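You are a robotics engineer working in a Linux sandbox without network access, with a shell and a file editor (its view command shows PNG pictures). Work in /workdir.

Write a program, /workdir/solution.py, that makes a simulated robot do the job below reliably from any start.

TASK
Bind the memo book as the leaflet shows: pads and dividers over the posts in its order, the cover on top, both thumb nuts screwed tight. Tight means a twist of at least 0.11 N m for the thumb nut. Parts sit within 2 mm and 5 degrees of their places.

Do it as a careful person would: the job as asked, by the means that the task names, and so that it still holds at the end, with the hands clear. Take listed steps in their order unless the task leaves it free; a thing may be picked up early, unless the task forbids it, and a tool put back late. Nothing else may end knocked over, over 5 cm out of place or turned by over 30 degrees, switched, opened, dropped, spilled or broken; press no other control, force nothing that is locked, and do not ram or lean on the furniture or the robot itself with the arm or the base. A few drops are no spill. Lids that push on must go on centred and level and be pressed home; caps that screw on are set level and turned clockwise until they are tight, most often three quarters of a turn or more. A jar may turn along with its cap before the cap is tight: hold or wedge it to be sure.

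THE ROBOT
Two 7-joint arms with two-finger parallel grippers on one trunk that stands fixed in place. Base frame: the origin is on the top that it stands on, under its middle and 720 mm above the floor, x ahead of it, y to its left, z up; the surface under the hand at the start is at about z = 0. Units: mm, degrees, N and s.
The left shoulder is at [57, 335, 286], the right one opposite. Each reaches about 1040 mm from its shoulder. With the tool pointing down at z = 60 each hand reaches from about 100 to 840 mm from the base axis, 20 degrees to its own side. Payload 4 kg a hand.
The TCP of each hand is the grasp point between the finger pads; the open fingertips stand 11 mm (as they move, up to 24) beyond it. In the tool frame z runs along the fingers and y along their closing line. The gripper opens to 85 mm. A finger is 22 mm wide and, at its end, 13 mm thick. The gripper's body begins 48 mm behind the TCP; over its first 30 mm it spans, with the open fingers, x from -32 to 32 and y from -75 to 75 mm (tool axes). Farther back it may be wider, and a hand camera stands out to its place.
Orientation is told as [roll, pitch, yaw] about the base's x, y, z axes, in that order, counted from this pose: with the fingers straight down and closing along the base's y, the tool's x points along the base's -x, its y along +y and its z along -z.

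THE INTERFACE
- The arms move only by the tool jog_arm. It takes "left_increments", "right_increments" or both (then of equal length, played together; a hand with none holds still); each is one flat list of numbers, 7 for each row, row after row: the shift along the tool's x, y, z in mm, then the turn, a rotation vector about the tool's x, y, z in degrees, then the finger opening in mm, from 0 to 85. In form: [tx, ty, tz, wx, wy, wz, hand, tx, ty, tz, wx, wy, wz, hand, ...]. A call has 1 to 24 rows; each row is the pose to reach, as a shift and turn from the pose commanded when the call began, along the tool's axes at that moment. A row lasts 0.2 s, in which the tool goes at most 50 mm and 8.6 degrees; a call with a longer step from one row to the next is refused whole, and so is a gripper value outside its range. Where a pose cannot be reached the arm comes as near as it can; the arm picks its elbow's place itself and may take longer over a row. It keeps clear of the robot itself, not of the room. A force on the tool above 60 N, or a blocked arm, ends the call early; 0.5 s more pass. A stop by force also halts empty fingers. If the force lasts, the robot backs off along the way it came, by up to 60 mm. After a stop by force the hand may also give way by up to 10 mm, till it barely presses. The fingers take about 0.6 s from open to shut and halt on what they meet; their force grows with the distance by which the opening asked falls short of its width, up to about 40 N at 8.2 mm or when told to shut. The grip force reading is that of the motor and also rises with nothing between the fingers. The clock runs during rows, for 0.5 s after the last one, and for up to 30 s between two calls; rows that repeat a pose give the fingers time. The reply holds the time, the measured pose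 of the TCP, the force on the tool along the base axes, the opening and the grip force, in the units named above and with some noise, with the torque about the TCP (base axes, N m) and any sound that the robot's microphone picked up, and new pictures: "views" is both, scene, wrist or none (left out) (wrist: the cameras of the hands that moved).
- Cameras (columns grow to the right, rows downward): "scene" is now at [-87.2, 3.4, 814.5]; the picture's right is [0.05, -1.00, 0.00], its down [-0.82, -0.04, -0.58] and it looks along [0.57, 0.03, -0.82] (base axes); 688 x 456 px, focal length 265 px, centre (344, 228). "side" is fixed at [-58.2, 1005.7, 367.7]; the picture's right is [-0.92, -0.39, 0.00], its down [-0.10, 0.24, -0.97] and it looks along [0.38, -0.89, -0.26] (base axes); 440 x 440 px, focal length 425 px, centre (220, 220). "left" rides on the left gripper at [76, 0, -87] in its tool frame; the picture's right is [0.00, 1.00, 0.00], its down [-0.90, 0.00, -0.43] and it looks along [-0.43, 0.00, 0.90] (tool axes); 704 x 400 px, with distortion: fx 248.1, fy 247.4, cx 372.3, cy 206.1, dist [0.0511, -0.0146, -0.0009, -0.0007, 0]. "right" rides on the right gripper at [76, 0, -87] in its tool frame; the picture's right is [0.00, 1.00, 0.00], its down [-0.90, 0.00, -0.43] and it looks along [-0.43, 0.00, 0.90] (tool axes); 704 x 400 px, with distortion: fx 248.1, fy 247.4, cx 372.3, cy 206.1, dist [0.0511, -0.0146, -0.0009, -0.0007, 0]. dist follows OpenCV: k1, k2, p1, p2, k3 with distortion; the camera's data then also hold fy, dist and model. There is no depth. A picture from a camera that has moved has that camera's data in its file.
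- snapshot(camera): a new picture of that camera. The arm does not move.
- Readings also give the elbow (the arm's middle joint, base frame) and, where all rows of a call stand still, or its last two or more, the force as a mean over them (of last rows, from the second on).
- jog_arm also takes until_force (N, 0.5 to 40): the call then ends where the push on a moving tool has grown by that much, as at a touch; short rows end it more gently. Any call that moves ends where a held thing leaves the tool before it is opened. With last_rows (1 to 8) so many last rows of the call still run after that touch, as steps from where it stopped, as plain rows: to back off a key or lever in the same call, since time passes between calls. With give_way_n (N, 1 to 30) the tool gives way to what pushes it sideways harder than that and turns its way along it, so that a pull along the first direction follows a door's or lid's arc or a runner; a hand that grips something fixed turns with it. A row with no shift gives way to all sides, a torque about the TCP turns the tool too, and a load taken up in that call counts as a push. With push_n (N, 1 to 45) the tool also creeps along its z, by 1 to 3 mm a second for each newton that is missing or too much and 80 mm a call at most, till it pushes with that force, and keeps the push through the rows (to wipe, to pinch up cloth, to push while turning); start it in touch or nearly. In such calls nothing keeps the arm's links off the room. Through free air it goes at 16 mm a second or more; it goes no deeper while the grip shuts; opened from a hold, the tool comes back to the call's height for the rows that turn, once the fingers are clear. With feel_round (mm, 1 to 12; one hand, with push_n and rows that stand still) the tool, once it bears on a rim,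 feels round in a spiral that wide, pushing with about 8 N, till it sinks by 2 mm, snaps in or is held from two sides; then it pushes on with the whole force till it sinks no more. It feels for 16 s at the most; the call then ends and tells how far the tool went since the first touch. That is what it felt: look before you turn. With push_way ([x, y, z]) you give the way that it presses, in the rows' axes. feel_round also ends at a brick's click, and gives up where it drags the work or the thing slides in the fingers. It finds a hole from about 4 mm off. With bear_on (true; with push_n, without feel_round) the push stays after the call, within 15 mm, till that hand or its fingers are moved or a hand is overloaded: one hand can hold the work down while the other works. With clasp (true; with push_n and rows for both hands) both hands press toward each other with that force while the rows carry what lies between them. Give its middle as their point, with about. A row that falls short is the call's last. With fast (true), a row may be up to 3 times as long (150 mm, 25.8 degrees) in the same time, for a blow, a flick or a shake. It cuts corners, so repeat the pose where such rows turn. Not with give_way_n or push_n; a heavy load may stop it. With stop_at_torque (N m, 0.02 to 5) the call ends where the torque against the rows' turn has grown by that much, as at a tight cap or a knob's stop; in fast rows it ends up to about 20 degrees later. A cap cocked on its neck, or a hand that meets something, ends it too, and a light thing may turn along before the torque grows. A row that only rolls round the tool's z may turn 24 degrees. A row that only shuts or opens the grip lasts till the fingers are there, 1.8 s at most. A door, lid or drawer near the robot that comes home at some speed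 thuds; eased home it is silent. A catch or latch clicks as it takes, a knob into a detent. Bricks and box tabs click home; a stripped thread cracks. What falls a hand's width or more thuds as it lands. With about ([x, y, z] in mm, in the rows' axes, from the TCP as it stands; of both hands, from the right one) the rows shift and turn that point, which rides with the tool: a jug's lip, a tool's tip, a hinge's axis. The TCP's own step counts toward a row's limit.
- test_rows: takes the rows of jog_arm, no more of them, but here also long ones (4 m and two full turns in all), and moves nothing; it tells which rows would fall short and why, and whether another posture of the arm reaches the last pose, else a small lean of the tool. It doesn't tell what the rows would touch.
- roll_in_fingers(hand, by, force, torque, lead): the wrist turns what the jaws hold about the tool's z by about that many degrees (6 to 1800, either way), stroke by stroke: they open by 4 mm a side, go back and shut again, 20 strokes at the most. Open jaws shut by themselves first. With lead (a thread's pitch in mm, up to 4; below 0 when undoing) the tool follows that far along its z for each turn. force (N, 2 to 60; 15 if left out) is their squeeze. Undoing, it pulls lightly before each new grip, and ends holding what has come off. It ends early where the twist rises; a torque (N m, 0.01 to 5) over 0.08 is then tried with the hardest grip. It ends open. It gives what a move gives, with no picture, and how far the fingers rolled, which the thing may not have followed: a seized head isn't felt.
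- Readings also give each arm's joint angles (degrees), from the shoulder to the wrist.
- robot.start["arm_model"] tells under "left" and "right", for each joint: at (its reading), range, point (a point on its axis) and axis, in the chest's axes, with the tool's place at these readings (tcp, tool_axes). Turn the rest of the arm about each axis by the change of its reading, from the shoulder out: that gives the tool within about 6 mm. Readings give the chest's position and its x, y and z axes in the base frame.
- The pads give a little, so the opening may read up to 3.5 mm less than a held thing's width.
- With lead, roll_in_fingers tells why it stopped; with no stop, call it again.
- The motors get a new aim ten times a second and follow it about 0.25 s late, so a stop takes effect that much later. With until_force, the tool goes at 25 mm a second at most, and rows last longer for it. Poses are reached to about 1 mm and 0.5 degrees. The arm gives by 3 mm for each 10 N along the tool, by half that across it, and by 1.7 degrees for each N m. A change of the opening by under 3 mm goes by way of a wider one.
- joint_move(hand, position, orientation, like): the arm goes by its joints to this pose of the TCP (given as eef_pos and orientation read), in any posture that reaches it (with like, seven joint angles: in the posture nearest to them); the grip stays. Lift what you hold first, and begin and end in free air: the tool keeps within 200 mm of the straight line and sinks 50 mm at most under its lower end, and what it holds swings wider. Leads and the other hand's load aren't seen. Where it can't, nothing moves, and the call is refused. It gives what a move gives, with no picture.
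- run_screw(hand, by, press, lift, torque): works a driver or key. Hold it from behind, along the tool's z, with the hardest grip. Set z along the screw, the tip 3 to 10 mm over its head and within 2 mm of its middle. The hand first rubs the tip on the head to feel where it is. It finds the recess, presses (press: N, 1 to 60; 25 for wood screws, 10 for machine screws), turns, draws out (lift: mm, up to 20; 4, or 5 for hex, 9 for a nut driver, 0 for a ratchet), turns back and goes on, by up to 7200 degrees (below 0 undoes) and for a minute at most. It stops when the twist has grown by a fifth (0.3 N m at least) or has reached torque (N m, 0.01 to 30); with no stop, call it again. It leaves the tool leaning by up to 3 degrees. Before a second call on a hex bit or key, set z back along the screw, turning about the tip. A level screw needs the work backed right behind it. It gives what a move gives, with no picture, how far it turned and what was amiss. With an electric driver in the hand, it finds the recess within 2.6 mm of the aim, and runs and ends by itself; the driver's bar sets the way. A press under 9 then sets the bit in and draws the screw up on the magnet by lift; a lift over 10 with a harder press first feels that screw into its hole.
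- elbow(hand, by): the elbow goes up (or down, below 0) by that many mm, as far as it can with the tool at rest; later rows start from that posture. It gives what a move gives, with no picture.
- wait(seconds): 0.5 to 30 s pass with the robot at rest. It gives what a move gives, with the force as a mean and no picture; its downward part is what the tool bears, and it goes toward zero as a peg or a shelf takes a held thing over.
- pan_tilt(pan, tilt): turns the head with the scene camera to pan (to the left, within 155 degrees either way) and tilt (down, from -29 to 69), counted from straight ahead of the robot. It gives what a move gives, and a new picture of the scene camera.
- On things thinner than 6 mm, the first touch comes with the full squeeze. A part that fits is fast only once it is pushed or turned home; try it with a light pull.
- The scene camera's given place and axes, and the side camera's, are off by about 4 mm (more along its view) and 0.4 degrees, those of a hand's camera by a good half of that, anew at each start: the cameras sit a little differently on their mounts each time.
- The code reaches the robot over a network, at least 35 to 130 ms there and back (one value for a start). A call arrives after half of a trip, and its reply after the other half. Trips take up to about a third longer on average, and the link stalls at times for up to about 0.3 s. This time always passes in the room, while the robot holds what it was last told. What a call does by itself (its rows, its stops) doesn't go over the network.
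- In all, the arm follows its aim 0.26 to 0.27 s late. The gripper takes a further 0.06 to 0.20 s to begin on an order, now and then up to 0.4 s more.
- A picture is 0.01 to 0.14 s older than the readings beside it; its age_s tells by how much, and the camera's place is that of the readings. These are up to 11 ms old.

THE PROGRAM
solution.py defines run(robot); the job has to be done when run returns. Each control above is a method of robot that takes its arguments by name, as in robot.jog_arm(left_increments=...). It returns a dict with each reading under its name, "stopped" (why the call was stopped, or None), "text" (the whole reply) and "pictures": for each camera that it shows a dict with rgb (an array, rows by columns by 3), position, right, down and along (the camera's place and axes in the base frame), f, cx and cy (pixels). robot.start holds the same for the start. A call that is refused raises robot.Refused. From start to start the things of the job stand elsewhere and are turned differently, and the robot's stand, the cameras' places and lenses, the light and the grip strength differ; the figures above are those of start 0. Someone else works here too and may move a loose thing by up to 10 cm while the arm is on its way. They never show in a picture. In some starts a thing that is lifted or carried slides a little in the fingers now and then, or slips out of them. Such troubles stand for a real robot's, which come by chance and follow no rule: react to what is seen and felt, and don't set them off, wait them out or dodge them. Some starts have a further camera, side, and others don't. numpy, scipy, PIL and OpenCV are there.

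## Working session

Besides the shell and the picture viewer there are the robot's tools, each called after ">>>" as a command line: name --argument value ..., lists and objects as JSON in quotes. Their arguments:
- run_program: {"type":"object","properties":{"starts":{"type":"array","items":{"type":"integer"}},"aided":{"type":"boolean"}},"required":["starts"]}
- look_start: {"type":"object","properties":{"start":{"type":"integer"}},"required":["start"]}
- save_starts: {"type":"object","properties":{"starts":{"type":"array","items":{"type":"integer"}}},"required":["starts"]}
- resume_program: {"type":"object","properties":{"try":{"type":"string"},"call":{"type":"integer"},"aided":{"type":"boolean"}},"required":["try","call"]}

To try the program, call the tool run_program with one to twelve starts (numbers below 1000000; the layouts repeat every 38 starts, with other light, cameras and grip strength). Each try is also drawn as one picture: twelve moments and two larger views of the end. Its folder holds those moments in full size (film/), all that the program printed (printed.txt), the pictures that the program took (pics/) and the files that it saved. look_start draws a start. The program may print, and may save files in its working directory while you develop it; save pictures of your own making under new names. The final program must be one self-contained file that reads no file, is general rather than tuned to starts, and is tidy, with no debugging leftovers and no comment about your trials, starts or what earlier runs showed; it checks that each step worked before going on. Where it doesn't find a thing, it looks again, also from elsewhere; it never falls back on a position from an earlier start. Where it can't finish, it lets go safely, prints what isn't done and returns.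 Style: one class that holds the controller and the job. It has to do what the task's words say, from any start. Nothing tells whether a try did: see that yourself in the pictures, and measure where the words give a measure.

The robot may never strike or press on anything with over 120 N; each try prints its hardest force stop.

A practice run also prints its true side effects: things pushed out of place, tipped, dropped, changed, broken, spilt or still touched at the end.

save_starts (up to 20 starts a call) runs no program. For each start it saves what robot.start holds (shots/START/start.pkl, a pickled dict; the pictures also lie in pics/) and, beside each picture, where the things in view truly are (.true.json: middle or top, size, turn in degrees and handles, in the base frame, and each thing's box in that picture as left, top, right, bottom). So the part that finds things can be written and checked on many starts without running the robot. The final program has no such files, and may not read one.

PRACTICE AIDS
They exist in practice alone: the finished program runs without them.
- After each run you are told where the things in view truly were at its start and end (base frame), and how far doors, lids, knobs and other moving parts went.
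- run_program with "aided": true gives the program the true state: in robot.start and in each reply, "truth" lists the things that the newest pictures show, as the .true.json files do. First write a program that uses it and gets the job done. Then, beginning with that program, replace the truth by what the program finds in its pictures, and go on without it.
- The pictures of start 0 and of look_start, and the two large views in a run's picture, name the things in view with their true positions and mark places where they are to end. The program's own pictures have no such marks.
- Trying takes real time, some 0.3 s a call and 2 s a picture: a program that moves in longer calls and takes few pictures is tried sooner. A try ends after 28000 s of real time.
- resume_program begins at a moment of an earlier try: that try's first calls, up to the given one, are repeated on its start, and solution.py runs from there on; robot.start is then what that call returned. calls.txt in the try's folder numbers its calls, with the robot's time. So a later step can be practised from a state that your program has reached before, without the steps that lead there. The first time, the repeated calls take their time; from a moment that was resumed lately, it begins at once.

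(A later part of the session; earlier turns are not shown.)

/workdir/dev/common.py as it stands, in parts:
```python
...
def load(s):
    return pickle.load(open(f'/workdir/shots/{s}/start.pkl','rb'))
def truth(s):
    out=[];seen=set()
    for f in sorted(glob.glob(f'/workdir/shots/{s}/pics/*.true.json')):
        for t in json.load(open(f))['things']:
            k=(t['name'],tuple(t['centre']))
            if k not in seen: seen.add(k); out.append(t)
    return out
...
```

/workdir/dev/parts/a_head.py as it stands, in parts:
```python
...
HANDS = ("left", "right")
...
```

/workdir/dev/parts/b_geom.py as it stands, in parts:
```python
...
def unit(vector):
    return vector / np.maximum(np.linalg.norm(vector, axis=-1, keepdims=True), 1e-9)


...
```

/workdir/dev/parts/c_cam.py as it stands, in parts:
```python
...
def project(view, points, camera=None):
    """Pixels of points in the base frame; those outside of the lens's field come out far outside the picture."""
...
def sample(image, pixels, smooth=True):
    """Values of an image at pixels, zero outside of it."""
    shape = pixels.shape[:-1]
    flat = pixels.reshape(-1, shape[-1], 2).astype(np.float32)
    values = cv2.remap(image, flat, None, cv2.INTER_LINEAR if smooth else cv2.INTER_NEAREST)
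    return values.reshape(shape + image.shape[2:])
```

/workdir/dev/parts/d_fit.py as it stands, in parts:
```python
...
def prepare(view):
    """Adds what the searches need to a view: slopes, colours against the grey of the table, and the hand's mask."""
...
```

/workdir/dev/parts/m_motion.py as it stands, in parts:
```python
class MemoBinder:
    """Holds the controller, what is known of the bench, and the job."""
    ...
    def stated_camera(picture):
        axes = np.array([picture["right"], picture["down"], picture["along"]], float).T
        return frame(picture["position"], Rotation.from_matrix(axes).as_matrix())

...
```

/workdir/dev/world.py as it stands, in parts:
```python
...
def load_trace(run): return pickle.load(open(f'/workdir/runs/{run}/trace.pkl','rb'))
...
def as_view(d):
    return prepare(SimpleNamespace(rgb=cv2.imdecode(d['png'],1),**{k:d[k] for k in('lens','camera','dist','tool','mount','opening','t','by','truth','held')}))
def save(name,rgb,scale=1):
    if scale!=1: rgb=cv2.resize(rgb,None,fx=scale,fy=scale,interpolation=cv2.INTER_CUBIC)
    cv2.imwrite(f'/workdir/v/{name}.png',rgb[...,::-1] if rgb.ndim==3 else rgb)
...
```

>>> run_program --starts '[39,40,41,43,44,127,70,60]' --aided true

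```text
start 39: the program ran to its end; ended at 1024 s after 436 calls; force stops 0; side effects: none; picture: runs/015_start39/film.png
truly, at the start (base frame, mm): punched note pad middle [172.0, 442.0, 15.0], turned 128.0 degrees; tab divider middle [257.0, 347.0, 19.0], turned -82.0 degrees; punched note pad middle [162.0, 28.0, 4.0], turned 83.0 degrees; tab divider middle [347.0, -280.0, 19.0], turned -84.0 degrees; punched note pad middle [328.0, 176.0, 4.0], turned 32.0 degrees; tab divider middle [174.0, -298.0, 19.0], turned -84.0 degrees; punched note pad middle [235.0, -383.0, 4.0], turned -169.0 degrees; front cover middle [441.0, 405.0, 14.0], turned -171.0 degrees; thumb nut middle [371.0, -103.0, 8.0], turned -70.0 degrees; thumb nut middle [296.0, -92.0, 8.0], turned -66.0 degrees; leaflet middle [607.0, 30.0, 118.0], turned -90.0 degrees; nut board middle [400.0, 30.0, 8.0], turned -90.0 degrees; back cover middle [290.0, 30.0, 31.0], turned -90.0 degrees; page rest middle [303.0, -278.0, 9.0], turned -84.0 degrees; page rest middle [300.0, 360.0, 9.0], turned -82.0 degrees
truly, at the end (base frame, mm): punched note pad middle [289.0, 29.0, 12.0], turned -89.0 degrees; tab divider middle [289.0, 23.0, 17.0], turned -90.0 degrees; punched note pad middle [290.0, 29.0, 22.0], turned -90.0 degrees; tab divider middle [290.0, 23.0, 27.0], turned -89.0 degrees; punched note pad middle [289.0, 30.0, 32.0], turned -90.0 degrees; tab divider middle [289.0, 23.0, 37.0], turned -89.0 degrees; punched note pad middle [290.0, 30.0, 42.0], turned -89.0 degrees; front cover middle [289.0, 30.0, 47.0], turned -90.0 degrees; thumb nut middle [308.0, -10.0, 56.0], turned -86.0 degrees; thumb nut middle [307.0, 70.0, 56.0], turned 130.0 degrees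; page rest middle [300.0, 360.0, 9.0], turned -82.0 degrees; page rest middle [303.0, -278.0, 9.0], turned -84.0 degrees; pen end knob middle [300.0, 575.0, 19.0], turned -90.0 degrees; beehive bead middle [250.0, 575.0, 22.0], turned -90.0 degrees; round bead middle [350.0, 625.0, 19.0], turned -90.0 degrees; bead board middle [300.0, 600.0, 10.0], turned -90.0 degrees
The book is bound in the leaflet's order, and both nuts took 0.16 N m.

start 40: the program ran to its end; ended at 1153 s after 486 calls; force stops 0; side effects: none; picture: runs/015_start40/film.png
truly, at the start (base frame, mm): punched note pad middle [310.0, 289.0, 18.0], turned 101.0 degrees; tab divider middle [235.0, 215.0, 19.0], turned -95.0 degrees; punched note pad middle [241.0, -279.0, 4.0], turned -41.0 degrees; tab divider middle [435.0, -467.0, 19.0], turned -102.0 degrees; punched note pad middle [79.0, 181.0, 7.0], turned 117.0 degrees; tab divider middle [265.0, -431.0, 19.0], turned -102.0 degrees; punched note pad middle [265.0, -518.0, 14.0], turned 5.0 degrees; front cover middle [475.0, 265.0, 5.0], turned -66.0 degrees; thumb nut middle [627.0, 132.0, 8.0], turned -147.0 degrees; thumb nut middle [356.0, 26.0, 8.0], turned 111.0 degrees; page rest middle [394.0, -452.0, 9.0], turned -102.0 degrees; leaflet middle [607.0, -120.0, 118.0], turned -90.0 degrees; page rest middle [279.0, 218.0, 9.0], turned -95.0 degrees; nut board middle [400.0, -120.0, 8.0], turned -90.0 degrees; back cover middle [290.0, -120.0, 31.0], turned -90.0 degrees
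truly, at the end (base frame, mm): punched note pad middle [289.0, -120.0, 12.0], turned -89.0 degrees; tab divider middle [290.0, -127.0, 17.0], turned -90.0 degrees; punched note pad middle [290.0, -121.0, 22.0], turned -89.0 degrees; tab divider middle [290.0, -127.0, 27.0], turned -89.0 degrees; punched note pad middle [290.0, -120.0, 32.0], turned -89.0 degrees; tab divider middle [290.0, -127.0, 37.0], turned -90.0 degrees; punched note pad middle [290.0, -120.0, 42.0], turned -90.0 degrees; front cover middle [290.0, -120.0, 47.0], turned -90.0 degrees; thumb nut middle [308.0, -160.0, 56.0], turned -74.0 degrees; thumb nut middle [308.0, -80.0, 56.0], turned 123.0 degrees; page rest middle [394.0, -452.0, 9.0], turned -102.0 degrees; pen end knob middle [300.0, 425.0, 19.0], turned -90.0 degrees; page rest middle [279.0, 218.0, 9.0], turned -95.0 degrees; beehive bead middle [250.0, 425.0, 22.0], turned -90.0 degrees; round bead middle [350.0, 475.0, 19.0], turned -90.0 degrees; bead board middle [300.0, 450.0, 10.0], turned -90.0 degrees
The book is bound in the leaflet's order, and both nuts took 0.16 N m.

start 41: the program ran to its end; ended at 967 s after 534 calls; force stops 3, the hardest at 70 N; side effects: none; picture: runs/015_start41/film.png
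truly, at the start (base frame, mm): punched note pad middle [346.0, -30.0, 24.0], turned -21.0 degrees; tab divider middle [380.0, -7.0, 19.0], turned -98.0 degrees; punched note pad middle [163.0, -602.0, 24.0], turned 19.0 degrees; tab divider middle [300.0, -550.0, 19.0], turned -87.0 degrees; punched note pad middle [149.0, -35.0, 4.0], turned 81.0 degrees; tab divider middle [126.0, -558.0, 19.0], turned -87.0 degrees; punched note pad middle [339.0, -582.0, 24.0], turned 127.0 degrees; front cover middle [624.0, -29.0, 5.0], turned 74.0 degrees; thumb nut middle [273.0, -179.0, 8.0], turned -18.0 degrees; thumb nut middle [217.0, -303.0, 8.0], turned -28.0 degrees; page rest middle [424.0, -6.0, 9.0], turned -98.0 degrees; page rest middle [256.0, -545.0, 9.0], turned -87.0 degrees; leaflet middle [576.0, -328.0, 118.0], turned -92.0 degrees; nut board middle [400.0, -320.0, 8.0], turned -90.0 degrees; back cover middle [290.0, -320.0, 31.0], turned -90.0 degrees; bead pattern card middle [584.0, 290.0, 128.0], turned -90.0 degrees
truly, at the end (base frame, mm): punched note pad middle [290.0, -321.0, 12.0], turned -90.0 degrees; tab divider middle [289.0, -327.0, 17.0], turned -90.0 degrees; punched note pad middle [289.0, -320.0, 22.0], turned -90.0 degrees; tab divider middle [289.0, -327.0, 27.0], turned -90.0 degrees; punched note pad middle [289.0, -320.0, 31.0], turned -90.0 degrees; tab divider middle [289.0, -328.0, 36.0], turned -90.0 degrees; punched note pad middle [289.0, -320.0, 41.0], turned -90.0 degrees; front cover middle [624.0, -29.0, 5.0], turned 74.0 degrees; thumb nut middle [273.0, -179.0, 8.0], turned -18.0 degrees; thumb nut middle [217.0, -303.0, 8.0], turned -28.0 degrees; round bead middle [350.0, 275.0, 19.0], turned -90.0 degrees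; pen end knob middle [300.0, 225.0, 19.0], turned -90.0 degrees; bead board middle [300.0, 250.0, 10.0], turned -90.0 degrees; bead pattern card middle [586.0, 289.0, 128.0], turned -89.0 degrees; round bead middle [250.0, 275.0, 19.0], turned -90.0 degrees; beehive bead middle [250.0, 225.0, 22.0], turned -90.0 degrees
Not done: the front cover could not be put on. Still to be bound or tightened: front cover, thumb nut, thumb nut.

start 43: the program ran to its end; ended at 720 s after 451 calls; force stops 1, the hardest at 61 N; side effects: none; picture: runs/015_start43/film.png
truly, at the start (base frame, mm): punched note pad middle [192.0, 184.0, 4.0], turned 62.0 degrees; tab divider middle [428.0, 292.0, 19.0], turned -89.0 degrees; punched note pad middle [277.0, -172.0, 7.0], turned 99.0 degrees; tab divider middle [425.0, -303.0, 19.0], turned -92.0 degrees; punched note pad middle [288.0, 322.0, 16.0], turned -142.0 degrees; tab divider middle [251.0, -299.0, 19.0], turned -92.0 degrees; punched note pad middle [509.0, -321.0, 20.0], turned 12.0 degrees; front cover middle [666.0, 325.0, 6.0], turned -134.0 degrees; thumb nut middle [377.0, 173.0, 8.0], turned 25.0 degrees; thumb nut middle [216.0, 41.0, 8.0], turned -105.0 degrees; page rest middle [472.0, 299.0, 9.0], turned -89.0 degrees; leaflet middle [599.0, 3.0, 118.0], turned -92.0 degrees; nut board middle [400.0, 30.0, 8.0], turned -90.0 degrees; page rest middle [382.0, -295.0, 9.0], turned -92.0 degrees; back cover middle [290.0, 30.0, 31.0], turned -90.0 degrees; bead pattern card middle [584.0, 640.0, 128.0], turned -90.0 degrees
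truly, at the end (base frame, mm): punched note pad middle [289.0, 31.0, 12.0], turned -90.0 degrees; tab divider middle [289.0, 23.0, 17.0], turned -90.0 degrees; punched note pad middle [290.0, 30.0, 22.0], turned -90.0 degrees; tab divider middle [289.0, 23.0, 27.0], turned -90.0 degrees; punched note pad middle [290.0, 30.0, 31.0], turned -90.0 degrees; tab divider middle [290.0, 23.0, 36.0], turned -89.0 degrees; punched note pad middle [289.0, 31.0, 41.0], turned -90.0 degrees; front cover middle [666.0, 325.0, 6.0], turned -134.0 degrees; thumb nut middle [377.0, 173.0, 8.0], turned 25.0 degrees; thumb nut middle [216.0, 41.0, 8.0], turned -105.0 degrees; page rest middle [382.0, -295.0, 9.0], turned -92.0 degrees; pen end knob middle [300.0, 575.0, 19.0], turned -90.0 degrees; page rest middle [472.0, 299.0, 9.0], turned -89.0 degrees; beehive bead middle [250.0, 575.0, 22.0], turned -90.0 degrees; round bead middle [350.0, 625.0, 19.0], turned -90.0 degrees; bead board middle [300.0, 600.0, 10.0], turned -90.0 degrees
Not done: the front cover could not be put on. Still to be bound or tightened: front cover, thumb nut, thumb nut.

start 44: the program ran to its end; ended at 341 s after 200 calls; force stops 0; side effects: none; picture: runs/015_start44/film.png
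truly, at the start (base frame, mm): punched note pad middle [373.0, 464.0, 23.0], turned -87.0 degrees; tab divider middle [326.0, 496.0, 19.0], turned -91.0 degrees; punched note pad middle [263.0, 45.0, 6.0], turned 29.0 degrees; tab divider middle [357.0, -145.0, 19.0], turned -82.0 degrees; punched note pad middle [169.0, 363.0, 4.0], turned -90.0 degrees; tab divider middle [185.0, -170.0, 19.0], turned -82.0 degrees; punched note pad middle [170.0, -161.0, 24.0], turned 136.0 degrees; front cover middle [508.0, 536.0, 18.0], turned 99.0 degrees; thumb nut middle [318.0, 312.0, 8.0], turned -141.0 degrees; thumb nut middle [163.0, 146.0, 8.0], turned 53.0 degrees; page rest middle [313.0, -145.0, 9.0], turned -82.0 degrees; nut board middle [400.0, 180.0, 8.0], turned -90.0 degrees; page rest middle [370.0, 502.0, 9.0], turned -91.0 degrees; back cover middle [290.0, 180.0, 31.0], turned -90.0 degrees; leaflet middle [607.0, 180.0, 118.0], turned -90.0 degrees; pen end knob middle [300.0, 725.0, 19.0], turned -90.0 degrees
truly, at the end (base frame, mm): punched note pad middle [289.0, 181.0, 12.0], turned -90.0 degrees; tab divider middle [289.0, 174.0, 17.0], turned -90.0 degrees; punched note pad middle [263.0, 45.0, 6.0], turned 29.0 degrees; tab divider middle [357.0, -145.0, 19.0], turned -82.0 degrees; punched note pad middle [169.0, 363.0, 4.0], turned -90.0 degrees; tab divider middle [185.0, -170.0, 19.0], turned -82.0 degrees; punched note pad middle [170.0, -161.0, 24.0], turned 136.0 degrees; front cover middle [508.0, 536.0, 18.0], turned 99.0 degrees; thumb nut middle [318.0, 312.0, 8.0], turned -141.0 degrees; thumb nut middle [163.0, 146.0, 8.0], turned 53.0 degrees; page rest middle [370.0, 502.0, 9.0], turned -91.0 degrees; beehive bead middle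 [250.0, 725.0, 22.0], turned -90.0 degrees; pen end knob middle [300.0, 725.0, 19.0], turned -90.0 degrees; page rest middle [313.0, -145.0, 9.0], turned -82.0 degrees; bead board middle [300.0, 750.0, 10.0], turned -90.0 degrees; bead pattern card middle [583.0, 790.0, 128.0], turned -90.0 degrees
Not done: the orange divider was not found. Still to be bound or tightened: yellow pad, green pad, blue pad, orange divider, teal divider, purple divider, front cover, thumb nut, thumb nut.

start 127: the program ran to its end; ended at 566 s after 359 calls; force stops 0; side effects: none; picture: runs/015_start127/film.png
truly, at the start (base frame, mm): punched note pad middle [341.0, -65.0, 22.0], turned 104.0 degrees; tab divider middle [237.0, -117.0, 19.0], turned -95.0 degrees; punched note pad middle [160.0, -747.0, 24.0], turned 90.0 degrees; tab divider middle [339.0, -725.0, 19.0], turned -102.0 degrees; punched note pad middle [84.0, -111.0, 4.0], turned 82.0 degrees; tab divider middle [169.0, -690.0, 19.0], turned -102.0 degrees; punched note pad middle [349.0, -747.0, 24.0], turned -85.0 degrees; front cover middle [506.0, -113.0, 5.0], turned -16.0 degrees; thumb nut middle [200.0, -360.0, 8.0], turned -144.0 degrees; thumb nut middle [321.0, -554.0, 8.0], turned 172.0 degrees; leaflet middle [607.0, -420.0, 118.0], turned -90.0 degrees; nut board middle [400.0, -420.0, 8.0], turned -90.0 degrees; bead pattern card middle [584.0, 190.0, 128.0], turned -90.0 degrees; back cover middle [290.0, -420.0, 31.0], turned -90.0 degrees; page rest middle [298.0, -710.0, 9.0], turned -102.0 degrees; page rest middle [281.0, -115.0, 9.0], turned -95.0 degrees
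truly, at the end (base frame, mm): punched note pad middle [290.0, -421.0, 12.0], turned -90.0 degrees; tab divider middle [291.0, -428.0, 17.0], turned -90.0 degrees; punched note pad middle [291.0, -421.0, 22.0], turned -90.0 degrees; tab divider middle [291.0, -427.0, 27.0], turned -90.0 degrees; punched note pad middle [84.0, -111.0, 4.0], turned 82.0 degrees; tab divider middle [169.0, -690.0, 19.0], turned -102.0 degrees; punched note pad middle [406.0, -561.0, 4.0], turned -85.0 degrees; front cover middle [506.0, -114.0, 5.0], turned -16.0 degrees; thumb nut middle [200.0, -360.0, 8.0], turned -144.0 degrees; thumb nut middle [321.0, -554.0, 8.0], turned 172.0 degrees; beadable pen middle [380.0, 340.0, 24.0], turned 90.0 degrees; beadable pen middle [430.0, 340.0, 24.0], turned 90.0 degrees; pen display block middle [280.0, 340.0, 24.0], turned -90.0 degrees; pen rest middle [405.0, 340.0, 11.0], turned -90.0 degrees; page rest middle [298.0, -710.0, 9.0], turned -102.0 degrees; bead pattern card middle [584.0, 190.0, 128.0], turned -90.0 degrees
truly, parts that move: window handle turns from 0 (shut) to 90 (open) degrees: 0 at the start, 0 to 0 on the way, 0 at the end
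Not done: the green pad could not be put on. Still to be bound or tightened: green pad, blue pad, purple divider, front cover, thumb nut, thumb nut.

start 70: the program ran to its end; ended at 1045 s after 447 calls; force stops 0; side effects: none; picture: runs/015_start70/film.png
truly, at the start (base frame, mm): punched note pad middle [357.0, 367.0, 16.0], turned -65.0 degrees; tab divider middle [278.0, 457.0, 19.0], turned -98.0 degrees; punched note pad middle [-3.0, -179.0, 13.0], turned 171.0 degrees; tab divider middle [261.0, -177.0, 19.0], turned -97.0 degrees; punched note pad middle [401.0, 547.0, 15.0], turned -117.0 degrees; tab divider middle [90.0, -155.0, 19.0], turned -97.0 degrees; punched note pad middle [175.0, -37.0, 4.0], turned -144.0 degrees; front cover middle [539.0, 485.0, 11.0], turned 6.0 degrees; thumb nut middle [37.0, 116.0, 8.0], turned 118.0 degrees; thumb nut middle [149.0, 72.0, 8.0], turned 9.0 degrees; leaflet middle [534.0, 71.0, 118.0], turned -92.0 degrees; page rest middle [322.0, 458.0, 9.0], turned -98.0 degrees; nut board middle [350.0, 130.0, 8.0], turned -90.0 degrees; back cover middle [240.0, 130.0, 31.0], turned -90.0 degrees; bead pattern card middle [534.0, 740.0, 128.0], turned -90.0 degrees; pen end knob middle [250.0, 675.0, 19.0], turned -90.0 degrees
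truly, at the end (base frame, mm): punched note pad middle [239.0, 130.0, 12.0], turned -89.0 degrees; tab divider middle [240.0, 123.0, 17.0], turned -89.0 degrees; punched note pad middle [240.0, 130.0, 22.0], turned -89.0 degrees; tab divider middle [239.0, 124.0, 27.0], turned -89.0 degrees; punched note pad middle [239.0, 129.0, 32.0], turned -89.0 degrees; tab divider middle [240.0, 123.0, 37.0], turned -89.0 degrees; punched note pad middle [240.0, 129.0, 42.0], turned -89.0 degrees; front cover middle [239.0, 129.0, 47.0], turned -89.0 degrees; thumb nut middle [258.0, 90.0, 56.0], turned 91.0 degrees; thumb nut middle [257.0, 170.0, 56.0], turned 26.0 degrees; page rest middle [322.0, 458.0, 9.0], turned -98.0 degrees; pen end knob middle [250.0, 675.0, 19.0], turned -90.0 degrees; beehive bead middle [200.0, 675.0, 22.0], turned -90.0 degrees; bead board middle [250.0, 700.0, 10.0], turned -90.0 degrees; page rest middle [219.0, -165.0, 9.0], turned -97.0 degrees; bead pattern card middle [534.0, 740.0, 128.0], turned -90.0 degrees
The book is bound in the leaflet's order, and both nuts took 0.16 N m.

start 60: the program ran to its end; ended at 1072 s after 481 calls; force stops 0; side effects: none; picture: runs/015_start60/film.png
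truly, at the start (base frame, mm): punched note pad middle [240.0, 235.0, 24.0], turned 97.0 degrees; tab divider middle [236.0, 170.0, 19.0], turned -86.0 degrees; punched note pad middle [179.0, -278.0, 4.0], turned -79.0 degrees; tab divider middle [411.0, -450.0, 19.0], turned -97.0 degrees; punched note pad middle [104.0, 74.0, 13.0], turned 102.0 degrees; tab divider middle [238.0, -429.0, 19.0], turned -97.0 degrees; punched note pad middle [296.0, -446.0, 23.0], turned -64.0 degrees; front cover middle [291.0, 98.0, 16.0], turned 121.0 degrees; thumb nut middle [129.0, -130.0, 8.0], turned 100.0 degrees; thumb nut middle [398.0, -68.0, 8.0], turned -71.0 degrees; leaflet middle [557.0, -120.0, 118.0], turned -90.0 degrees; page rest middle [368.0, -438.0, 9.0], turned -97.0 degrees; nut board middle [350.0, -120.0, 8.0], turned -90.0 degrees; back cover middle [240.0, -120.0, 31.0], turned -90.0 degrees
truly, at the end (base frame, mm): punched note pad middle [240.0, -121.0, 12.0], turned -89.0 degrees; tab divider middle [241.0, -127.0, 17.0], turned -89.0 degrees; punched note pad middle [240.0, -120.0, 22.0], turned -89.0 degrees; tab divider middle [241.0, -127.0, 27.0], turned -89.0 degrees; punched note pad middle [240.0, -120.0, 32.0], turned -89.0 degrees; tab divider middle [240.0, -126.0, 37.0], turned -89.0 degrees; punched note pad middle [240.0, -120.0, 42.0], turned -89.0 degrees; front cover middle [240.0, -120.0, 47.0], turned -89.0 degrees; thumb nut middle [259.0, -160.0, 56.0], turned -146.0 degrees; thumb nut middle [258.0, -80.0, 56.0], turned -86.0 degrees; page rest middle [368.0, -438.0, 9.0], turned -97.0 degrees; page rest middle [279.0, 179.0, 9.0], turned -86.0 degrees; pen end knob middle [250.0, 425.0, 19.0], turned -90.0 degrees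; bead pattern card middle [534.0, 490.0, 128.0], turned -90.0 degrees; bead board middle [250.0, 450.0, 10.0], turned -90.0 degrees; beehive bead middle [200.0, 425.0, 22.0], turned -90.0 degrees
The book is bound in the leaflet's order, and both nuts took 0.16 N m.
```

```bash
cd /workdir; grep -h END runs/015*/log.txt; awk '/bring cover/{f=1} f' runs/015_start41/log.txt | cut -c1-230 | head -42
```

```text
 566.4  END bound 4 tight 0 real 842 cpu 102 pics 111 mem 527
1023.5  END bound 8 tight 2 real 1944 cpu 68 pics 84 mem 459
1153.3  END bound 8 tight 2 real 2165 cpu 74 pics 97 mem 446
 967.2  END bound 7 tight 0 real 1288 cpu 177 pics 116 mem 492
 719.4  END bound 7 tight 0 real 1031 cpu 96 pics 120 mem 453
 340.6  END bound 1 tight 0 real 504 cpu 64 pics 68 mem 637
1071.6  END bound 8 tight 2 real 2181 cpu 81 pics 97 mem 451
1044.7  END bound 8 tight 2 real 2136 cpu 75 pics 90 mem 450
 628.7  bring cover thread
 628.7   next move[cover(626.1,-31.1,1.9 y74 t4.7) s0.90 book=True [] ] 0.3s
 635.0   =take_in 2items [626.1 -31.1   1.9] 160 -> None cover(623.4,-29.3,5.1 y74 t4.8)s0.94 err[-0.6 -0.3  0.1]y-0t-0
 635.0   next move[cover(623.4,-29.3,5.1 y74 t4.8) s0.94 book=True ['r9.5', 'l12.6'] grasp[r<628.6,-17.7,24.5 y-107 t11> c9.5 u12 p10 r0 o71 b2.0]] 1.0s
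 635.0   pick move[cover(623.4,-29.3,5.1 y74 t4.8) s0.94 book=True ['r9.5', 'l12.6'] grasp[r<628.6,-17.7,24.5 y-107 t11> c9.5 u12 p10 r0 o71 b2.0]]
 650.5     fit cover(623.5,-29.0,3.9 y74 t4.5) s0.92  err[-0.5 -0.  -1.1]y-0t-1
 650.5    =still_there cover(623.4,-29.2,4.7 y74 t4.4) s0.94 view -> True  err[-0.6 -0.2 -0.3]y-0t-1
 650.5   =pick -> False 
 650.5   next move[cover(623.4,-29.2,4.7 y74 t4.4) s0.94 book=True [] ] 0.4s
 661.5   =take_in 2items [623.4 -29.2   4.7] 160 -> None cover(624.0,-29.5,4.0 y74 t4.8)s0.94 err[ 0.  -0.5 -1. ]y-0t-0
 661.5   next move[cover(624.0,-29.5,4.0 y74 t4.8) s0.94 book=True ['r7.8', 'l11.0', 'l14.6'] grasp[r<625.8,-29.2,24.8 y-107 t10> c7.8 u0 p10 r0 o71 b2.3]] 1.2s
 661.5   pick move[cover(624.0,-29.5,4.0 y74 t4.8) s0.94 book=True ['r7.8', 'l11.0', 'l14.6'] grasp[r<625.8,-29.2,24.8 y-107 t10> c7.8 u0 p10 r0 o71 b2.3]]
 669.3     fit cover(623.4,-28.8,3.8 y74 t4.8) s0.93  err[-0.6  0.2 -1.2]y-0t-0
 669.3    =still_there cover(623.9,-29.4,3.8 y74 t4.9) s0.94 view -> True  err[-0.1 -0.4 -1.2]y-0t-0
 674.5    ! jog_arm stopped in row 2 (right hand): the force on the tool passed its limit at 70 N (the readings are from after the stop); the commanded pose is now the me  
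 674.5    =reach_down right <629.0,-17.6,24.5 y-107 t10> 71.0 -> False <620.0,-28.4,67.7 y-104 t8> F[-1.2  6.3  3.4] w71.1
 675.5    =set_opening right 71.0 -> False <619.0,-34.8,61.0 y-106 t8> F[-0.9 -1.2  0. ] w70.8
 677.5   =pick -> False 
 677.5   next move[cover(623.9,-29.4,3.8 y74 t4.9) s0.94 book=True ['r8.0', 'l11.6', 'l14.7'] grasp[r<625.7,-29.1,24.7 y-107 t10> c8.0 u0 p10 r0 o71 b2.2]] 0.9s
 684.6   =take_in 2items [623.9 -29.4   3.8] 160 -> None cover(623.8,-29.6,3.5 y74 t5.2)s0.86 err[-0.2 -0.6 -1.5]y0t0
 684.6   next move[cover(623.8,-29.6,3.5 y74 t5.2) s0.86 book=True ['r9.0', 'l12.4'] grasp[r<625.7,-29.6,24.5 y-106 t11> c9.0 u0 p10 r0 o71 b2.1]] 1.0s
 684.6   pick move[cover(623.8,-29.6,3.5 y74 t5.2) s0.86 book=True ['r9.0', 'l12.4'] grasp[r<625.7,-29.6,24.5 y-106 t11> c9.0 u0 p10 r0 o71 b2.1]]
 689.0     fit cover(623.5,-29.2,3.8 y74 t5.8) s0.92  err[-0.5 -0.2 -1.2]y-0t1
 689.0    =still_there cover(623.6,-29.4,3.9 y74 t5.2) s0.86 view -> True  err[-0.4 -0.4 -1.1]y0t0
 695.1    =creep right <625.5,-29.4,24.5 y-106 t11> 3.5 10 -> False <622.8,-35.8,54.7 y-106 t11> F[-0.3 -0.4  0. ] w70.6
 695.1    =reach_down right <625.5,-29.4,24.5 y-106 t11> 71.0 -> False <622.8,-35.8,54.7 y-106 t11> F[-0.3 -0.4  0. ] w70.6
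 696.2    =set_opening right 71.0 -> True <622.7,-35.8,54.7 y-106 t11> F[ 0.1 -0.7  0.4] w70.6
 697.8   =pick -> False 
 697.8   next move[cover(623.6,-29.4,3.9 y74 t5.2) s0.86 book=True ['r10.2', 'l12.7'] grasp[r<628.8,-17.8,24.3 y-106 t11> c10.2 u12 p10 r0 o71 b2.3]] 0.9s
 703.2   =take_in 2items [623.6 -29.4   3.9] 160 -> None cover(623.5,-29.4,3.7 y74 t5.1)s0.84 err[-0.5 -0.4 -1.3]y-0t0
 703.2   next move[cover(623.5,-29.4,3.7 y74 t5.1) s0.84 book=True ['r10.5', 'l12.6'] grasp[r<628.7,-17.8,24.3 y-107 t11> c10.5 u12 p10 r0 o71 b2.3]] 1.1s
 703.2   pick move[cover(623.5,-29.4,3.7 y74 t5.1) s0.84 book=True ['r10.5', 'l12.6'] grasp[r<628.7,-17.8,24.3 y-107 t11> c10.5 u12 p10 r0 o71 b2.3]]
 707.5     fit cover(623.6,-29.2,3.7 y74 t5.0) s0.91  err[-0.4 -0.2 -1.3]y-0t-0
 707.5    =still_there cover(623.6,-29.3,3.6 y74 t5.0) s0.84 view -> True  err[-0.4 -0.3 -1.4]y-0t0
 710.7    ! jog_arm stopped in row 4 (right hand): the force on the tool passed its limit at 60 N (the readings are from after the stop); the commanded pose is now the me  
 710.7    =reach_down right <628.8,-17.7,24.4 y-107 t11> 71.0 -> False <628.8,-24.5,64.2 y-106 t12> F[-0.7 -1.1 -0.1] w70.8
 711.7    =set_opening right 71.0 -> True <628.8,-23.4,66.3 y-106 t12> F[ 0.   0.3 -0.5] w70.8
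 713.3   =pick -> False 
 713.3   next move[cover(623.6,-29.3,3.6 y74 t5.0) s0.84 book=True ['r11.3', 'l12.6'] grasp[r<625.4,-29.3,24.6 y-107 t11> c11.3 u0 p10 r0 o71 b2.0]] 0.9s
 718.5   =take_in 2items [623.6 -29.3   3.6] 160 -> None cover(624.0,-29.8,3.4 y74 t5.1)s0.87 err[ 0.  -0.8 -1.6]y-0t0
 718.5   next move[cover(624.0,-29.8,3.4 y74 t5.1) s0.87 book=True ['r11.1', 'l12.1', 'l18.7'] grasp[r<625.9,-29.7,24.6 y-107 t11> c11.1 u0 p10 r0 o71 b2.2]] 0.9s
 718.5   pick move[cover(624.0,-29.8,3.4 y74 t5.1) s0.87 book=True ['r11.1', 'l12.1', 'l18.7'] grasp[r<625.9,-29.7,24.6 y-107 t11> c11.1 u0 p10 r0 o71 b2.2]]
```

```bash
cd /workdir; awk '/bring cover/{f=1} f' runs/015_start43/log.txt | cut -c1-230 | head -36
```

```text
 483.2  bring cover thread
 483.2   next move[cover(677.2,325.3,-2.6 y-134 t1.8) s0.91 book=True [] ] 0.2s
 491.3   =take_in 2items [677.2 325.3  -2.6] 160 -> None cover(665.7,325.2,5.7 y-134 t3.9)s0.91 err[-0.3  0.2 -0.3]y-0t-0
 491.3   next move[cover(665.7,325.2,5.7 y-134 t3.9) s0.91 book=True ['l5.6', 'l8.5'] grasp[l<639.3,297.5,26.6 y-135 t7> c5.6 u39 p10 r1 o71 b3.0]] 0.7s
 491.3   pick move[cover(665.7,325.2,5.7 y-134 t3.9) s0.91 book=True ['l5.6', 'l8.5'] grasp[l<639.3,297.5,26.6 y-135 t7> c5.6 u39 p10 r1 o71 b3.0]]
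 495.6    =travel left <634.3,289.4,101.0 y-135 t7> -> False <639.2,292.6,114.0 y-134 t9> F[ 0.   0.2 17.1] w85.1 q[ 33.  50.  49.  81. -34.  58. -27.]
 502.7    =travel left <655.2,319.6,94.0 y46 t17> -> False <519.2,318.4,95.7 y76 t13> F[ 0.3  0.9 -0.6] w85.1 q[-10.  35. -27. 110.  44.  39.  58.]
 502.7   =pick -> False 
 502.7   next move[cover(665.7,325.2,5.7 y-134 t3.9) s0.91 book=True ['l8.3', 'l10.8'] grasp[l<639.3,297.5,26.6 y-135 t7> c8.3 u39 p10 r1 o71 b3.0]] 0.7s
 510.7   =take_in 2items [665.7 325.2   5.7] 160 -> None cover(666.1,325.0,5.9 y-134 t4.2)s0.92 err[ 0.1 -0.  -0.1]y-0t0
 510.7   next move[cover(666.1,325.0,5.9 y-134 t4.2) s0.92 book=True ['l8.3', 'l11.2'] grasp[l<639.7,297.2,26.5 y-135 t7> c8.3 u39 p10 r1 o71 b3.4]] 0.7s
 510.7   pick move[cover(666.1,325.0,5.9 y-134 t4.2) s0.92 book=True ['l8.3', 'l11.2'] grasp[l<639.7,297.2,26.5 y-135 t7> c8.3 u39 p10 r1 o71 b3.4]]
 514.6    =travel left <635.0,288.9,100.9 y-135 t7> -> False <632.4,294.7,106.4 y-132 t9> F[-12.6   5.1  10.6] w85.1 q[ 25.  45.  31.  84. -19.  50. -40.]
 520.6    =travel left <655.9,319.2,93.9 y46 t17> -> False <530.6,321.2,104.6 y74 t13> F[-0.4  0.1 -0.9] w85.1 q[ -1.  32. -13. 107.  30.  37.  73.]
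 520.6   =pick -> False 
 520.6   next move[cover(666.1,325.0,5.9 y-134 t4.2) s0.92 book=True [] ] 0.6s
 527.0   =take_in 2items [666.1 325.    5.9] 160 -> None cover(666.1,325.1,5.9 y-134 t4.0)s0.93 err[ 0.1  0.1 -0.1]y-0t-0
 527.0   next move[cover(666.1,325.1,5.9 y-134 t4.0) s0.93 book=True [] ] 0.7s
 531.5   =take_in 2items [666.1 325.1   5.9] 160 -> None cover(666.1,325.0,5.0 y-134 t3.4)s0.93 err[ 0.1 -0.  -1. ]y-0t-1
 531.5   next move[cover(666.1,325.0,5.0 y-134 t3.4) s0.93 book=True ['l10.7', 'l15.4'] grasp[l<639.7,297.0,26.4 y-135 t8> c10.7 u39 p10 r0 o71 b3.4]] 0.7s
 531.5   pick move[cover(666.1,325.0,5.0 y-134 t3.4) s0.93 book=True ['l10.7', 'l15.4'] grasp[l<639.7,297.0,26.4 y-135 t8> c10.7 u39 p10 r0 o71 b3.4]]
 536.9     fit cover(665.9,324.8,5.5 y-135 t3.1) s0.90  err[-0.1 -0.2 -0.5]y-1t-1
 536.9    =still_there cover(666.0,325.0,5.2 y-134 t3.5) s0.93 view -> True  err[ 0.  -0.  -0.8]y-0t-1
 538.4    =travel left <634.9,288.3,100.7 y-135 t8> -> False <626.7,287.5,103.5 y-134 t9> F[-27.7  -4.7  10.2] w85.1 q[ 30.  48.  40.  83. -26.  55. -34.]
 538.4   =pick -> False 
 538.4   next move[cover(666.0,325.0,5.2 y-134 t3.5) s0.93 book=True ['l10.5', 'l15.5'] grasp[l<639.6,297.1,26.4 y-135 t8> c10.5 u39 p10 r-0 o71 b3.5]] 0.6s
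 544.9   =travel left <593.0,287.8,88.9 y165 t30> -> False <607.1,288.8,89.0 y164 t26> F[ 0.2  0.5 -0.2] w85.1 q[-12.  37. -16. 110.  -6.  10.  24.]
 548.9   =take_in 2items [666.  325.    5.2] 160 -> None cover(665.9,325.0,5.2 y-134 t3.1)s0.93 err[-0.1 -0.  -0.8]y-0t-1
 548.9   next move[cover(665.9,325.0,5.2 y-134 t3.1) s0.93 book=True ['l10.4'] grasp[l<639.4,297.0,26.5 y-135 t8> c10.4 u39 p10 r-0 o71 b3.3]] 0.7s
 548.9   pick move[cover(665.9,325.0,5.2 y-134 t3.1) s0.93 book=True ['l10.4'] grasp[l<639.4,297.0,26.5 y-135 t8> c10.4 u39 p10 r-0 o71 b3.3]]
 556.2     fit cover(665.8,324.7,5.4 y-135 t3.4) s0.89  err[-0.2 -0.3 -0.6]y-1t-1
 556.2    =still_there cover(665.8,324.9,5.1 y-134 t3.0) s0.93 view -> True  err[-0.2 -0.1 -0.9]y-0t-1
 558.9    ! jog_arm stopped in row 4 (left hand): the force on the tool passed its limit at 61 N (the readings are from after the stop); the commanded pose is now the mea  
 558.9    =reach_down left <639.3,297.1,26.7 y-135 t8> 71.0 -> False <631.8,287.8,100.8 y-132 t13> F[-0.9 -0.8  2.9] w70.6
 559.9    =set_opening left 71.0 -> True <629.9,286.8,100.9 y-133 t10> F[0.2 0.3 0.2] w70.6
 561.5   =pick -> False 
```

View /workdir/runs/015_start43/film.png

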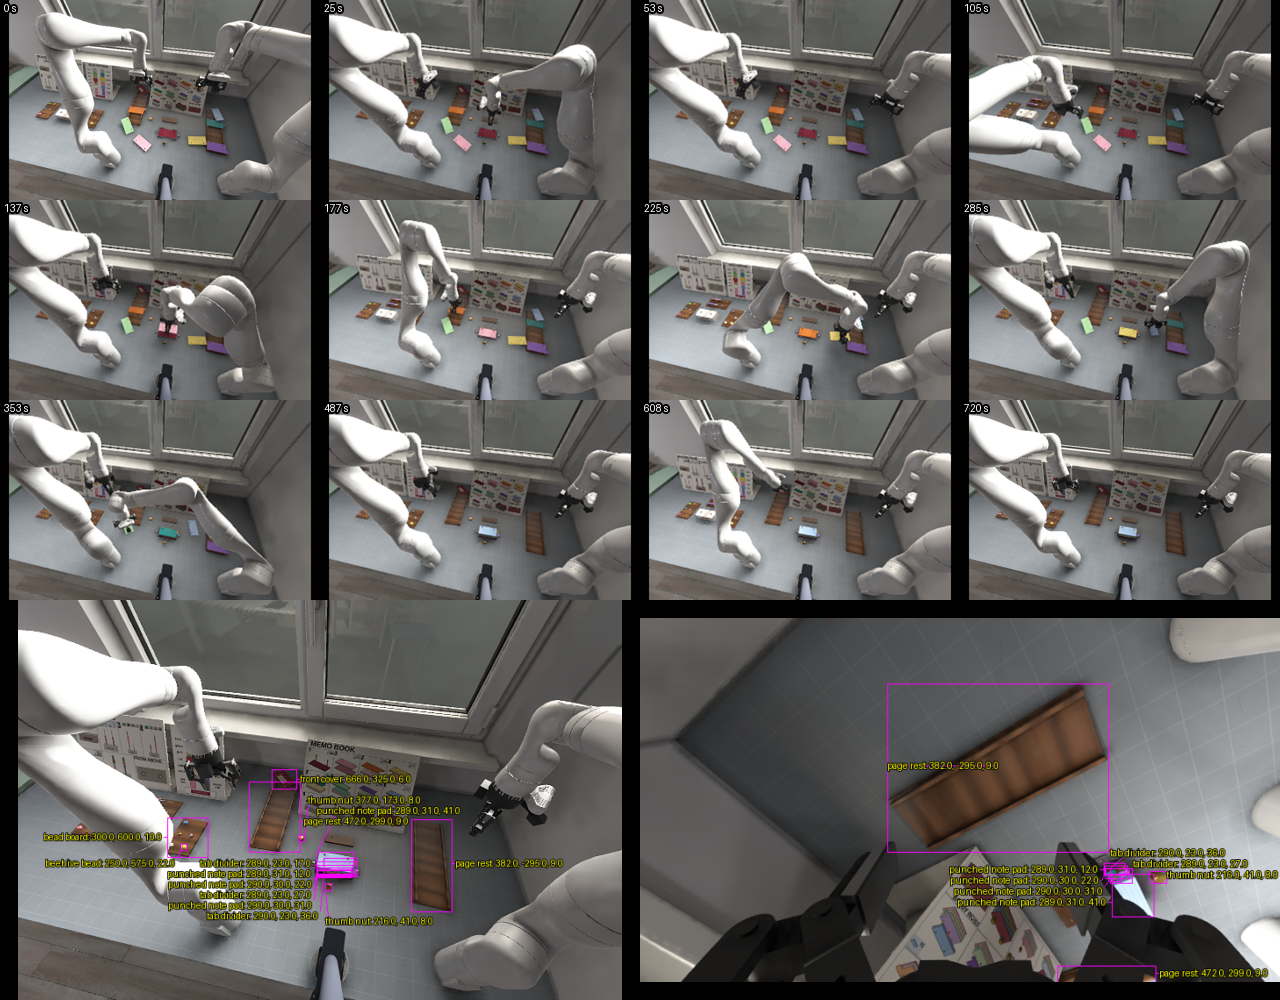

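```bash
cd /workdir; grep -nE "^ *[0-9.]+ +(! |=travel|disagree)" runs/015_start41/log.txt runs/015_start43/log.txt | cut -c10-215 | head -24; ls runs/015_start43/film | head -20
```

```text
start41/log.txt:239: 674.5    ! jog_arm stopped in row 2 (right hand): the force on the tool passed its limit at 70 N (the readings are from after the stop); the commanded pose is now the me  
start41/log.txt:259: 710.7    ! jog_arm stopped in row 4 (right hand): the force on the tool passed its limit at 60 N (the readings are from after the stop); the commanded pose is now the me  
start41/log.txt:277: 741.4    =travel right <628.6,-42.2,98.3 y-106 t12> -> False <628.2,-38.0,106.4 y-105 t10> F[-6.1  3.8  9.5] w85.2 q[ 27.  64. -10.  37.  14.  89.  41.]
start41/log.txt:280: 757.1    ! jog_arm stopped in row 4 (left hand): the arm was blocked (hand on something outside); the commanded pose is now the measured one  
start41/log.txt:283: 760.3    ! jog_arm stopped in row 5 (left hand): the arm was blocked (hand on something outside); the commanded pose is now the measured one  
start41/log.txt:293: 785.2    ! jog_arm stopped in row 6 (right hand): the arm was blocked (hand on something outside); the commanded pose is now the measured one  
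start41/log.txt:296: 789.1   =travel right <568.2,-54.1,106.0 y-46 t18> -> False <571.9,-53.3,113.7 y-47 t17> F[ 0.4 -0.8 -0.5] w85.0 q[ 30.  47. -13.  75.  30.  61.  79.]
start41/log.txt:300: 804.8    =travel right <629.3,-37.5,98.6 y-106 t12> -> False <632.1,-30.8,109.9 y-107 t9> F[-35.1  -8.6  -3.4] w83.3 q[29. 64. -3. 36.  7. 88. 42.]
start41/log.txt:301: 810.6    =travel right <190.0,-693.9,260.0 y155 t0> 130 -> False <283.8,-483.7,245.1 y-178 t7> F[-0.6 -0.3  0.4] w85.3 q[  3.   1.  32. 118.   6.  64.  28.]
start41/log.txt:302: 816.6    =travel left <629.3,-37.5,98.6 y-106 t12> -> False <632.1,-36.8,107.8 y-105 t11> F[-10.5   7.3   9.6] w85.1 q[ 32.  61.  15.  44. -24.  76. -94.]
start41/log.txt:303: 824.0    =travel left <638.3,5.6,97.4 y74 t11> -> False <634.6,5.2,108.6 y75 t10> F[-38.6   6.4  -4. ] w83.6 q[ 14.  59. -30.  54.  17.  67.  69.]
start41/log.txt:306: 828.6   =travel left <378.6,300.0,260.0 y99 t0> 130 -> False <404.5,305.9,270.2 y98 t4> F[-0.4 -0.5  0.3] w84.9 q[-19.  13. -28. 101.   6.  72.  72.]
start41/log.txt:322: 877.3    =travel left <625.6,-53.4,98.3 y-106 t12> -> False <630.1,-60.3,110.8 y-106 t11> F[-21.8  11.7   3.3] w84.3 q[  30.   65.    5.   35.  -16.   82. -100.]
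start41/log.txt:325: 882.9   =travel left <560.5,-42.1,98.6 y134 t15> -> False <552.8,-33.3,85.1 y133 t11> F[ 0.1  0.1 -0.4] w85.4 q[ 22.  49. -23.  79.  18.  46.  -1.]
start41/log.txt:331: 894.3    ! jog_arm stopped in row 4 (left hand): the force on the tool passed its limit at 65 N (the readings are from after the stop); the commanded pose is now the mea  
start41/log.txt:334: 897.4    ! jog_arm stopped in row 5 (left hand): the arm was blocked (hand on something outside); the commanded pose is now the measured one  
start41/log.txt:344: 918.4    ! jog_arm stopped in row 5 (right hand): the arm was blocked (hand on something outside); the commanded pose is now the measured one  
start41/log.txt:362: 960.9    ! jog_arm stopped in row 4 (left hand): the arm was blocked (hand on something outside); the commanded pose is now the measured one  
start41/log.txt:365: 964.2    ! jog_arm stopped in row 5 (left hand): the arm was blocked (hand on something outside); the commanded pose is now the measured one  
start43/log.txt:3:  64.2  =travel left <354.7,14.8,106.0 y-90 t0> -> False <225.1,15.0,106.3 y-90 t0> F[ 0.8 -0.3 -0.4] w84.9 q[ 25.  36. -53. 119.  40.  46. 167.]
start43/log.txt:124: 336.2    =travel right <273.2,310.1,106.1 y38 t12> -> False <349.5,307.8,117.0 y98 t18> F[-0.5 -0.1  0.4] w85.2 q[  70.   53.   20.   62.  -33.   56. -125.]
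start43/log.txt:146: 398.2   =travel left <238.3,-346.7,122.6 y178 t0> -> False <240.9,-238.3,121.9 y178 t0> F[ 0.4 -0.7  1.5] w85.0 q[ 70.  48.  -4.  67.   4.  65. -72.]
start43/log.txt:147: 398.2   =travel left <289.9,-252.5,122.6 y-32 t0> -> False <240.9,-238.3,121.9 y178 t0> F[ 0.4 -0.7  1.5] w85.0 q[ 70.  48.  -4.  67.   4.  65. -72.]
start43/log.txt:200: 495.6    =travel left <634.3,289.4,101.0 y-135 t7> -> False <639.2,292.6,114.0 y-134 t9> F[ 0.   0.2 17.1] w85.1 q[ 33.  50.  49.  81. -34.  58. -27.]
00_0s.png
01_25s.png
02_53s.png
03_105s.png
04_137s.png
05_177s.png
06_225s.png
07_285s.png
08_353s.png
09_487s.png
10_608s.png
11_720s.png
```

```bash
cd /workdir; cat > dev/t20.py <<'E'
exec(open('/workdir/dev/world.py').read())
views,worlds=load_trace('015_start43')
out=[]
for i,d in enumerate(views):
    cam=d['tool']@d['mount']
    if cam[0,2]>0.45 or d['camera']=='scene': print(i,round(d['t']),d['by'],d['camera'],cam[:3,3].round(),cam[:3,2].round(2))
E
python dev/t20.py | head -30; cat shots/5/pics/000_side.json | head -c 600
```

```text
0 0 find_the_book scene [-84.  15. 820.] [ 0.62  0.12 -0.77]
51 362 still_held right [211. 262. 174.] [ 0.49  0.37 -0.79]
{"position": [90.1, 1241.1, 501.2], "right": [-0.9781, -0.2081, 0.0], "down": [-0.0625, 0.2937, -0.9538], "along": [0.1985, -0.933, -0.3003], "f": 497.0, "cx": 220.0, "cy": 220.0, "age_s": 0.095}
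```

View /workdir/shots/0/pics/000_side.png

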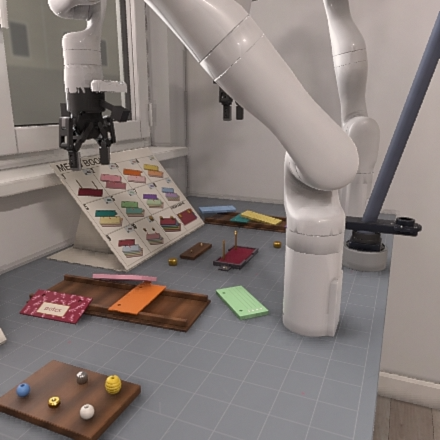

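```bash
cd /workdir; cat > dev/t21.py <<'E'
exec(open('/workdir/dev/world.py').read())
xs=np.arange(280,560,2.);zs=np.arange(-10,420,2.)
ims=[]
for run in ('015_start43','015_start41','015_start70'):
    views,worlds=load_trace(run); bench=worlds[0]['bench']
    acc=np.zeros((len(zs),len(xs)));cnt=acc.copy()
    ys=np.r_[np.arange(-580,-240,20.),np.arange(240,480,20.)]
    P=np.stack(np.meshgrid(zs,xs,ys,indexing='ij'),-1)[...,[1,2,0]]+bench[:3,3]
    for d in views[::2]:
        if d['camera'] not in HANDS: continue
        v=as_view(d); px=project(v,P); t=unit(project(v,P+[0,2,0])-px)
        ok=sample(v.free,px,False)>0
        gx,gy=(sample(s.mean(-1),px) for s in v.slopes)
        g=np.minimum(np.maximum(np.abs(gx*t[...,1]-gy*t[...,0])-2*np.abs(gx*t[...,0]+gy*t[...,1]),0),4)
        acc+=(g*ok).sum(-1);cnt+=ok.sum(-1)
    m=acc/(cnt+60); 
    mx=ndimage.maximum_filter(m,9); pk=np.argwhere((m==mx)); pk=sorted(pk,key=lambda p:-m[tuple(p)])[:8]
    print(run,bench[:3,3].round(),[(int(xs[j]),int(zs[i]),round(m[i,j],1)) for i,j in pk])
    ims.append(np.clip(m[::-1]/m.max()*255,0,255).astype(np.uint8))
save('sill',np.hstack(ims),2.5)
E
python dev/t21.py
```

```text
015_start43 [288.  35.   0.] [(472, -10, np.float64(2.5)), (438, 26, np.float64(1.8)), (428, 54, np.float64(1.5)), (418, 68, np.float64(1.4)), (428, 68, np.float64(1.3)), (418, 86, np.float64(1.2)), (410, 100, np.float64(1.1)), (422, 4, np.float64(1.0))]
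015_start41 [ 291. -314.    0.] [(456, -2, np.float64(1.9)), (450, 14, np.float64(1.8)), (482, -10, np.float64(1.0)), (408, 40, np.float64(0.9)), (412, 30, np.float64(0.9)), (372, 76, np.float64(0.9)), (384, 64, np.float64(0.8)), (302, 6, np.float64(0.8))]
015_start70 [234. 131.   0.] [(482, -6, np.float64(1.2)), (440, 26, np.float64(1.2)), (422, 42, np.float64(1.1)), (412, 50, np.float64(1.1)), (378, 76, np.float64(1.0)), (346, 98, np.float64(0.9)), (318, 120, np.float64(0.8)), (376, 2, np.float64(0.8))]
```

View /workdir/v/sill.png

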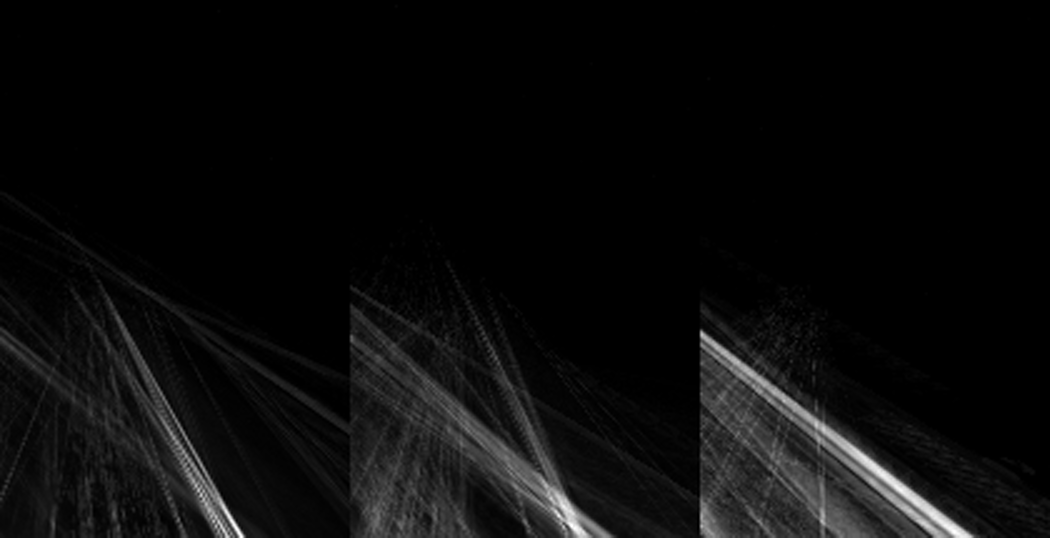

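```bash
cd /workdir; cat > dev/t21.py <<'E'
exec(open('/workdir/dev/world.py').read())
import json
xs=np.arange(280,560,2.);zs=np.arange(-10,420,2.)
ys=np.r_[np.arange(-580,-240,12.),np.arange(240,480,12.)]
A={}
for s in range(38):
    st=pickle.load(open(f'/workdir/shots/{s}/start.pkl','rb'))
    c=[t for f in glob.glob(f'/workdir/shots/{s}/pics/*.true.json') for t in json.load(open(f))['things'] if t['name']=='back cover']
    if not c: continue
    b=np.array([*c[0]['centre'][:2],0])
    P=np.stack(np.meshgrid(zs,xs,ys,indexing='ij'),-1)[...,[1,2,0]]+b
    for cam in ('scene','side'):
        p=st['pictures'].get(cam)
        if not p: continue
        lens=np.array([[p['f'],0,p['cx']],[0,p['f'],p['cy']],[0,0,1]])
        v=prepare(SimpleNamespace(rgb=np.ascontiguousarray(p['rgb'],np.uint8),lens=lens,dist=np.zeros(5),tool=MemoBinder.stated_camera(p),mount=np.eye(4),opening=None))
        px=project(v,P); t=unit(project(v,P+[0,2,0])-px); ok=sample(v.free,px,False)>0
        gx,gy=(sample(q.mean(-1),px) for q in v.slopes)
        g=np.minimum(np.maximum(np.abs(gx*t[...,1]-gy*t[...,0])-2*np.abs(gx*t[...,0]+gy*t[...,1]),0),12)
        a=A.setdefault(cam,[0,0]); a[0]=a[0]+(g*ok).sum(-1); a[1]=a[1]+ok.sum(-1)
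M=[a[0]/(a[1]+60) for a in A.values()]; M=[m/m.max() for m in M]
im=np.dstack([M[0],M[1],np.sqrt(M[0]*M[1])])[::-1]
im=cv2.resize((im*255).astype(np.uint8),None,fx=4,fy=4)
for x in range(300,560,40): cv2.putText(im,str(x),(int((x-280)*2),12),0,.4,(255,255,255)); im[:,int((x-280)*2)]//=2
for z in range(0,420,40): cv2.putText(im,str(z),(0,int((418-z)*2)),0,.4,(255,255,255)); im[int((418-z)*2)]//=2
save('sill',im)
E
python dev/t21.py
```

```text
(no output)
```

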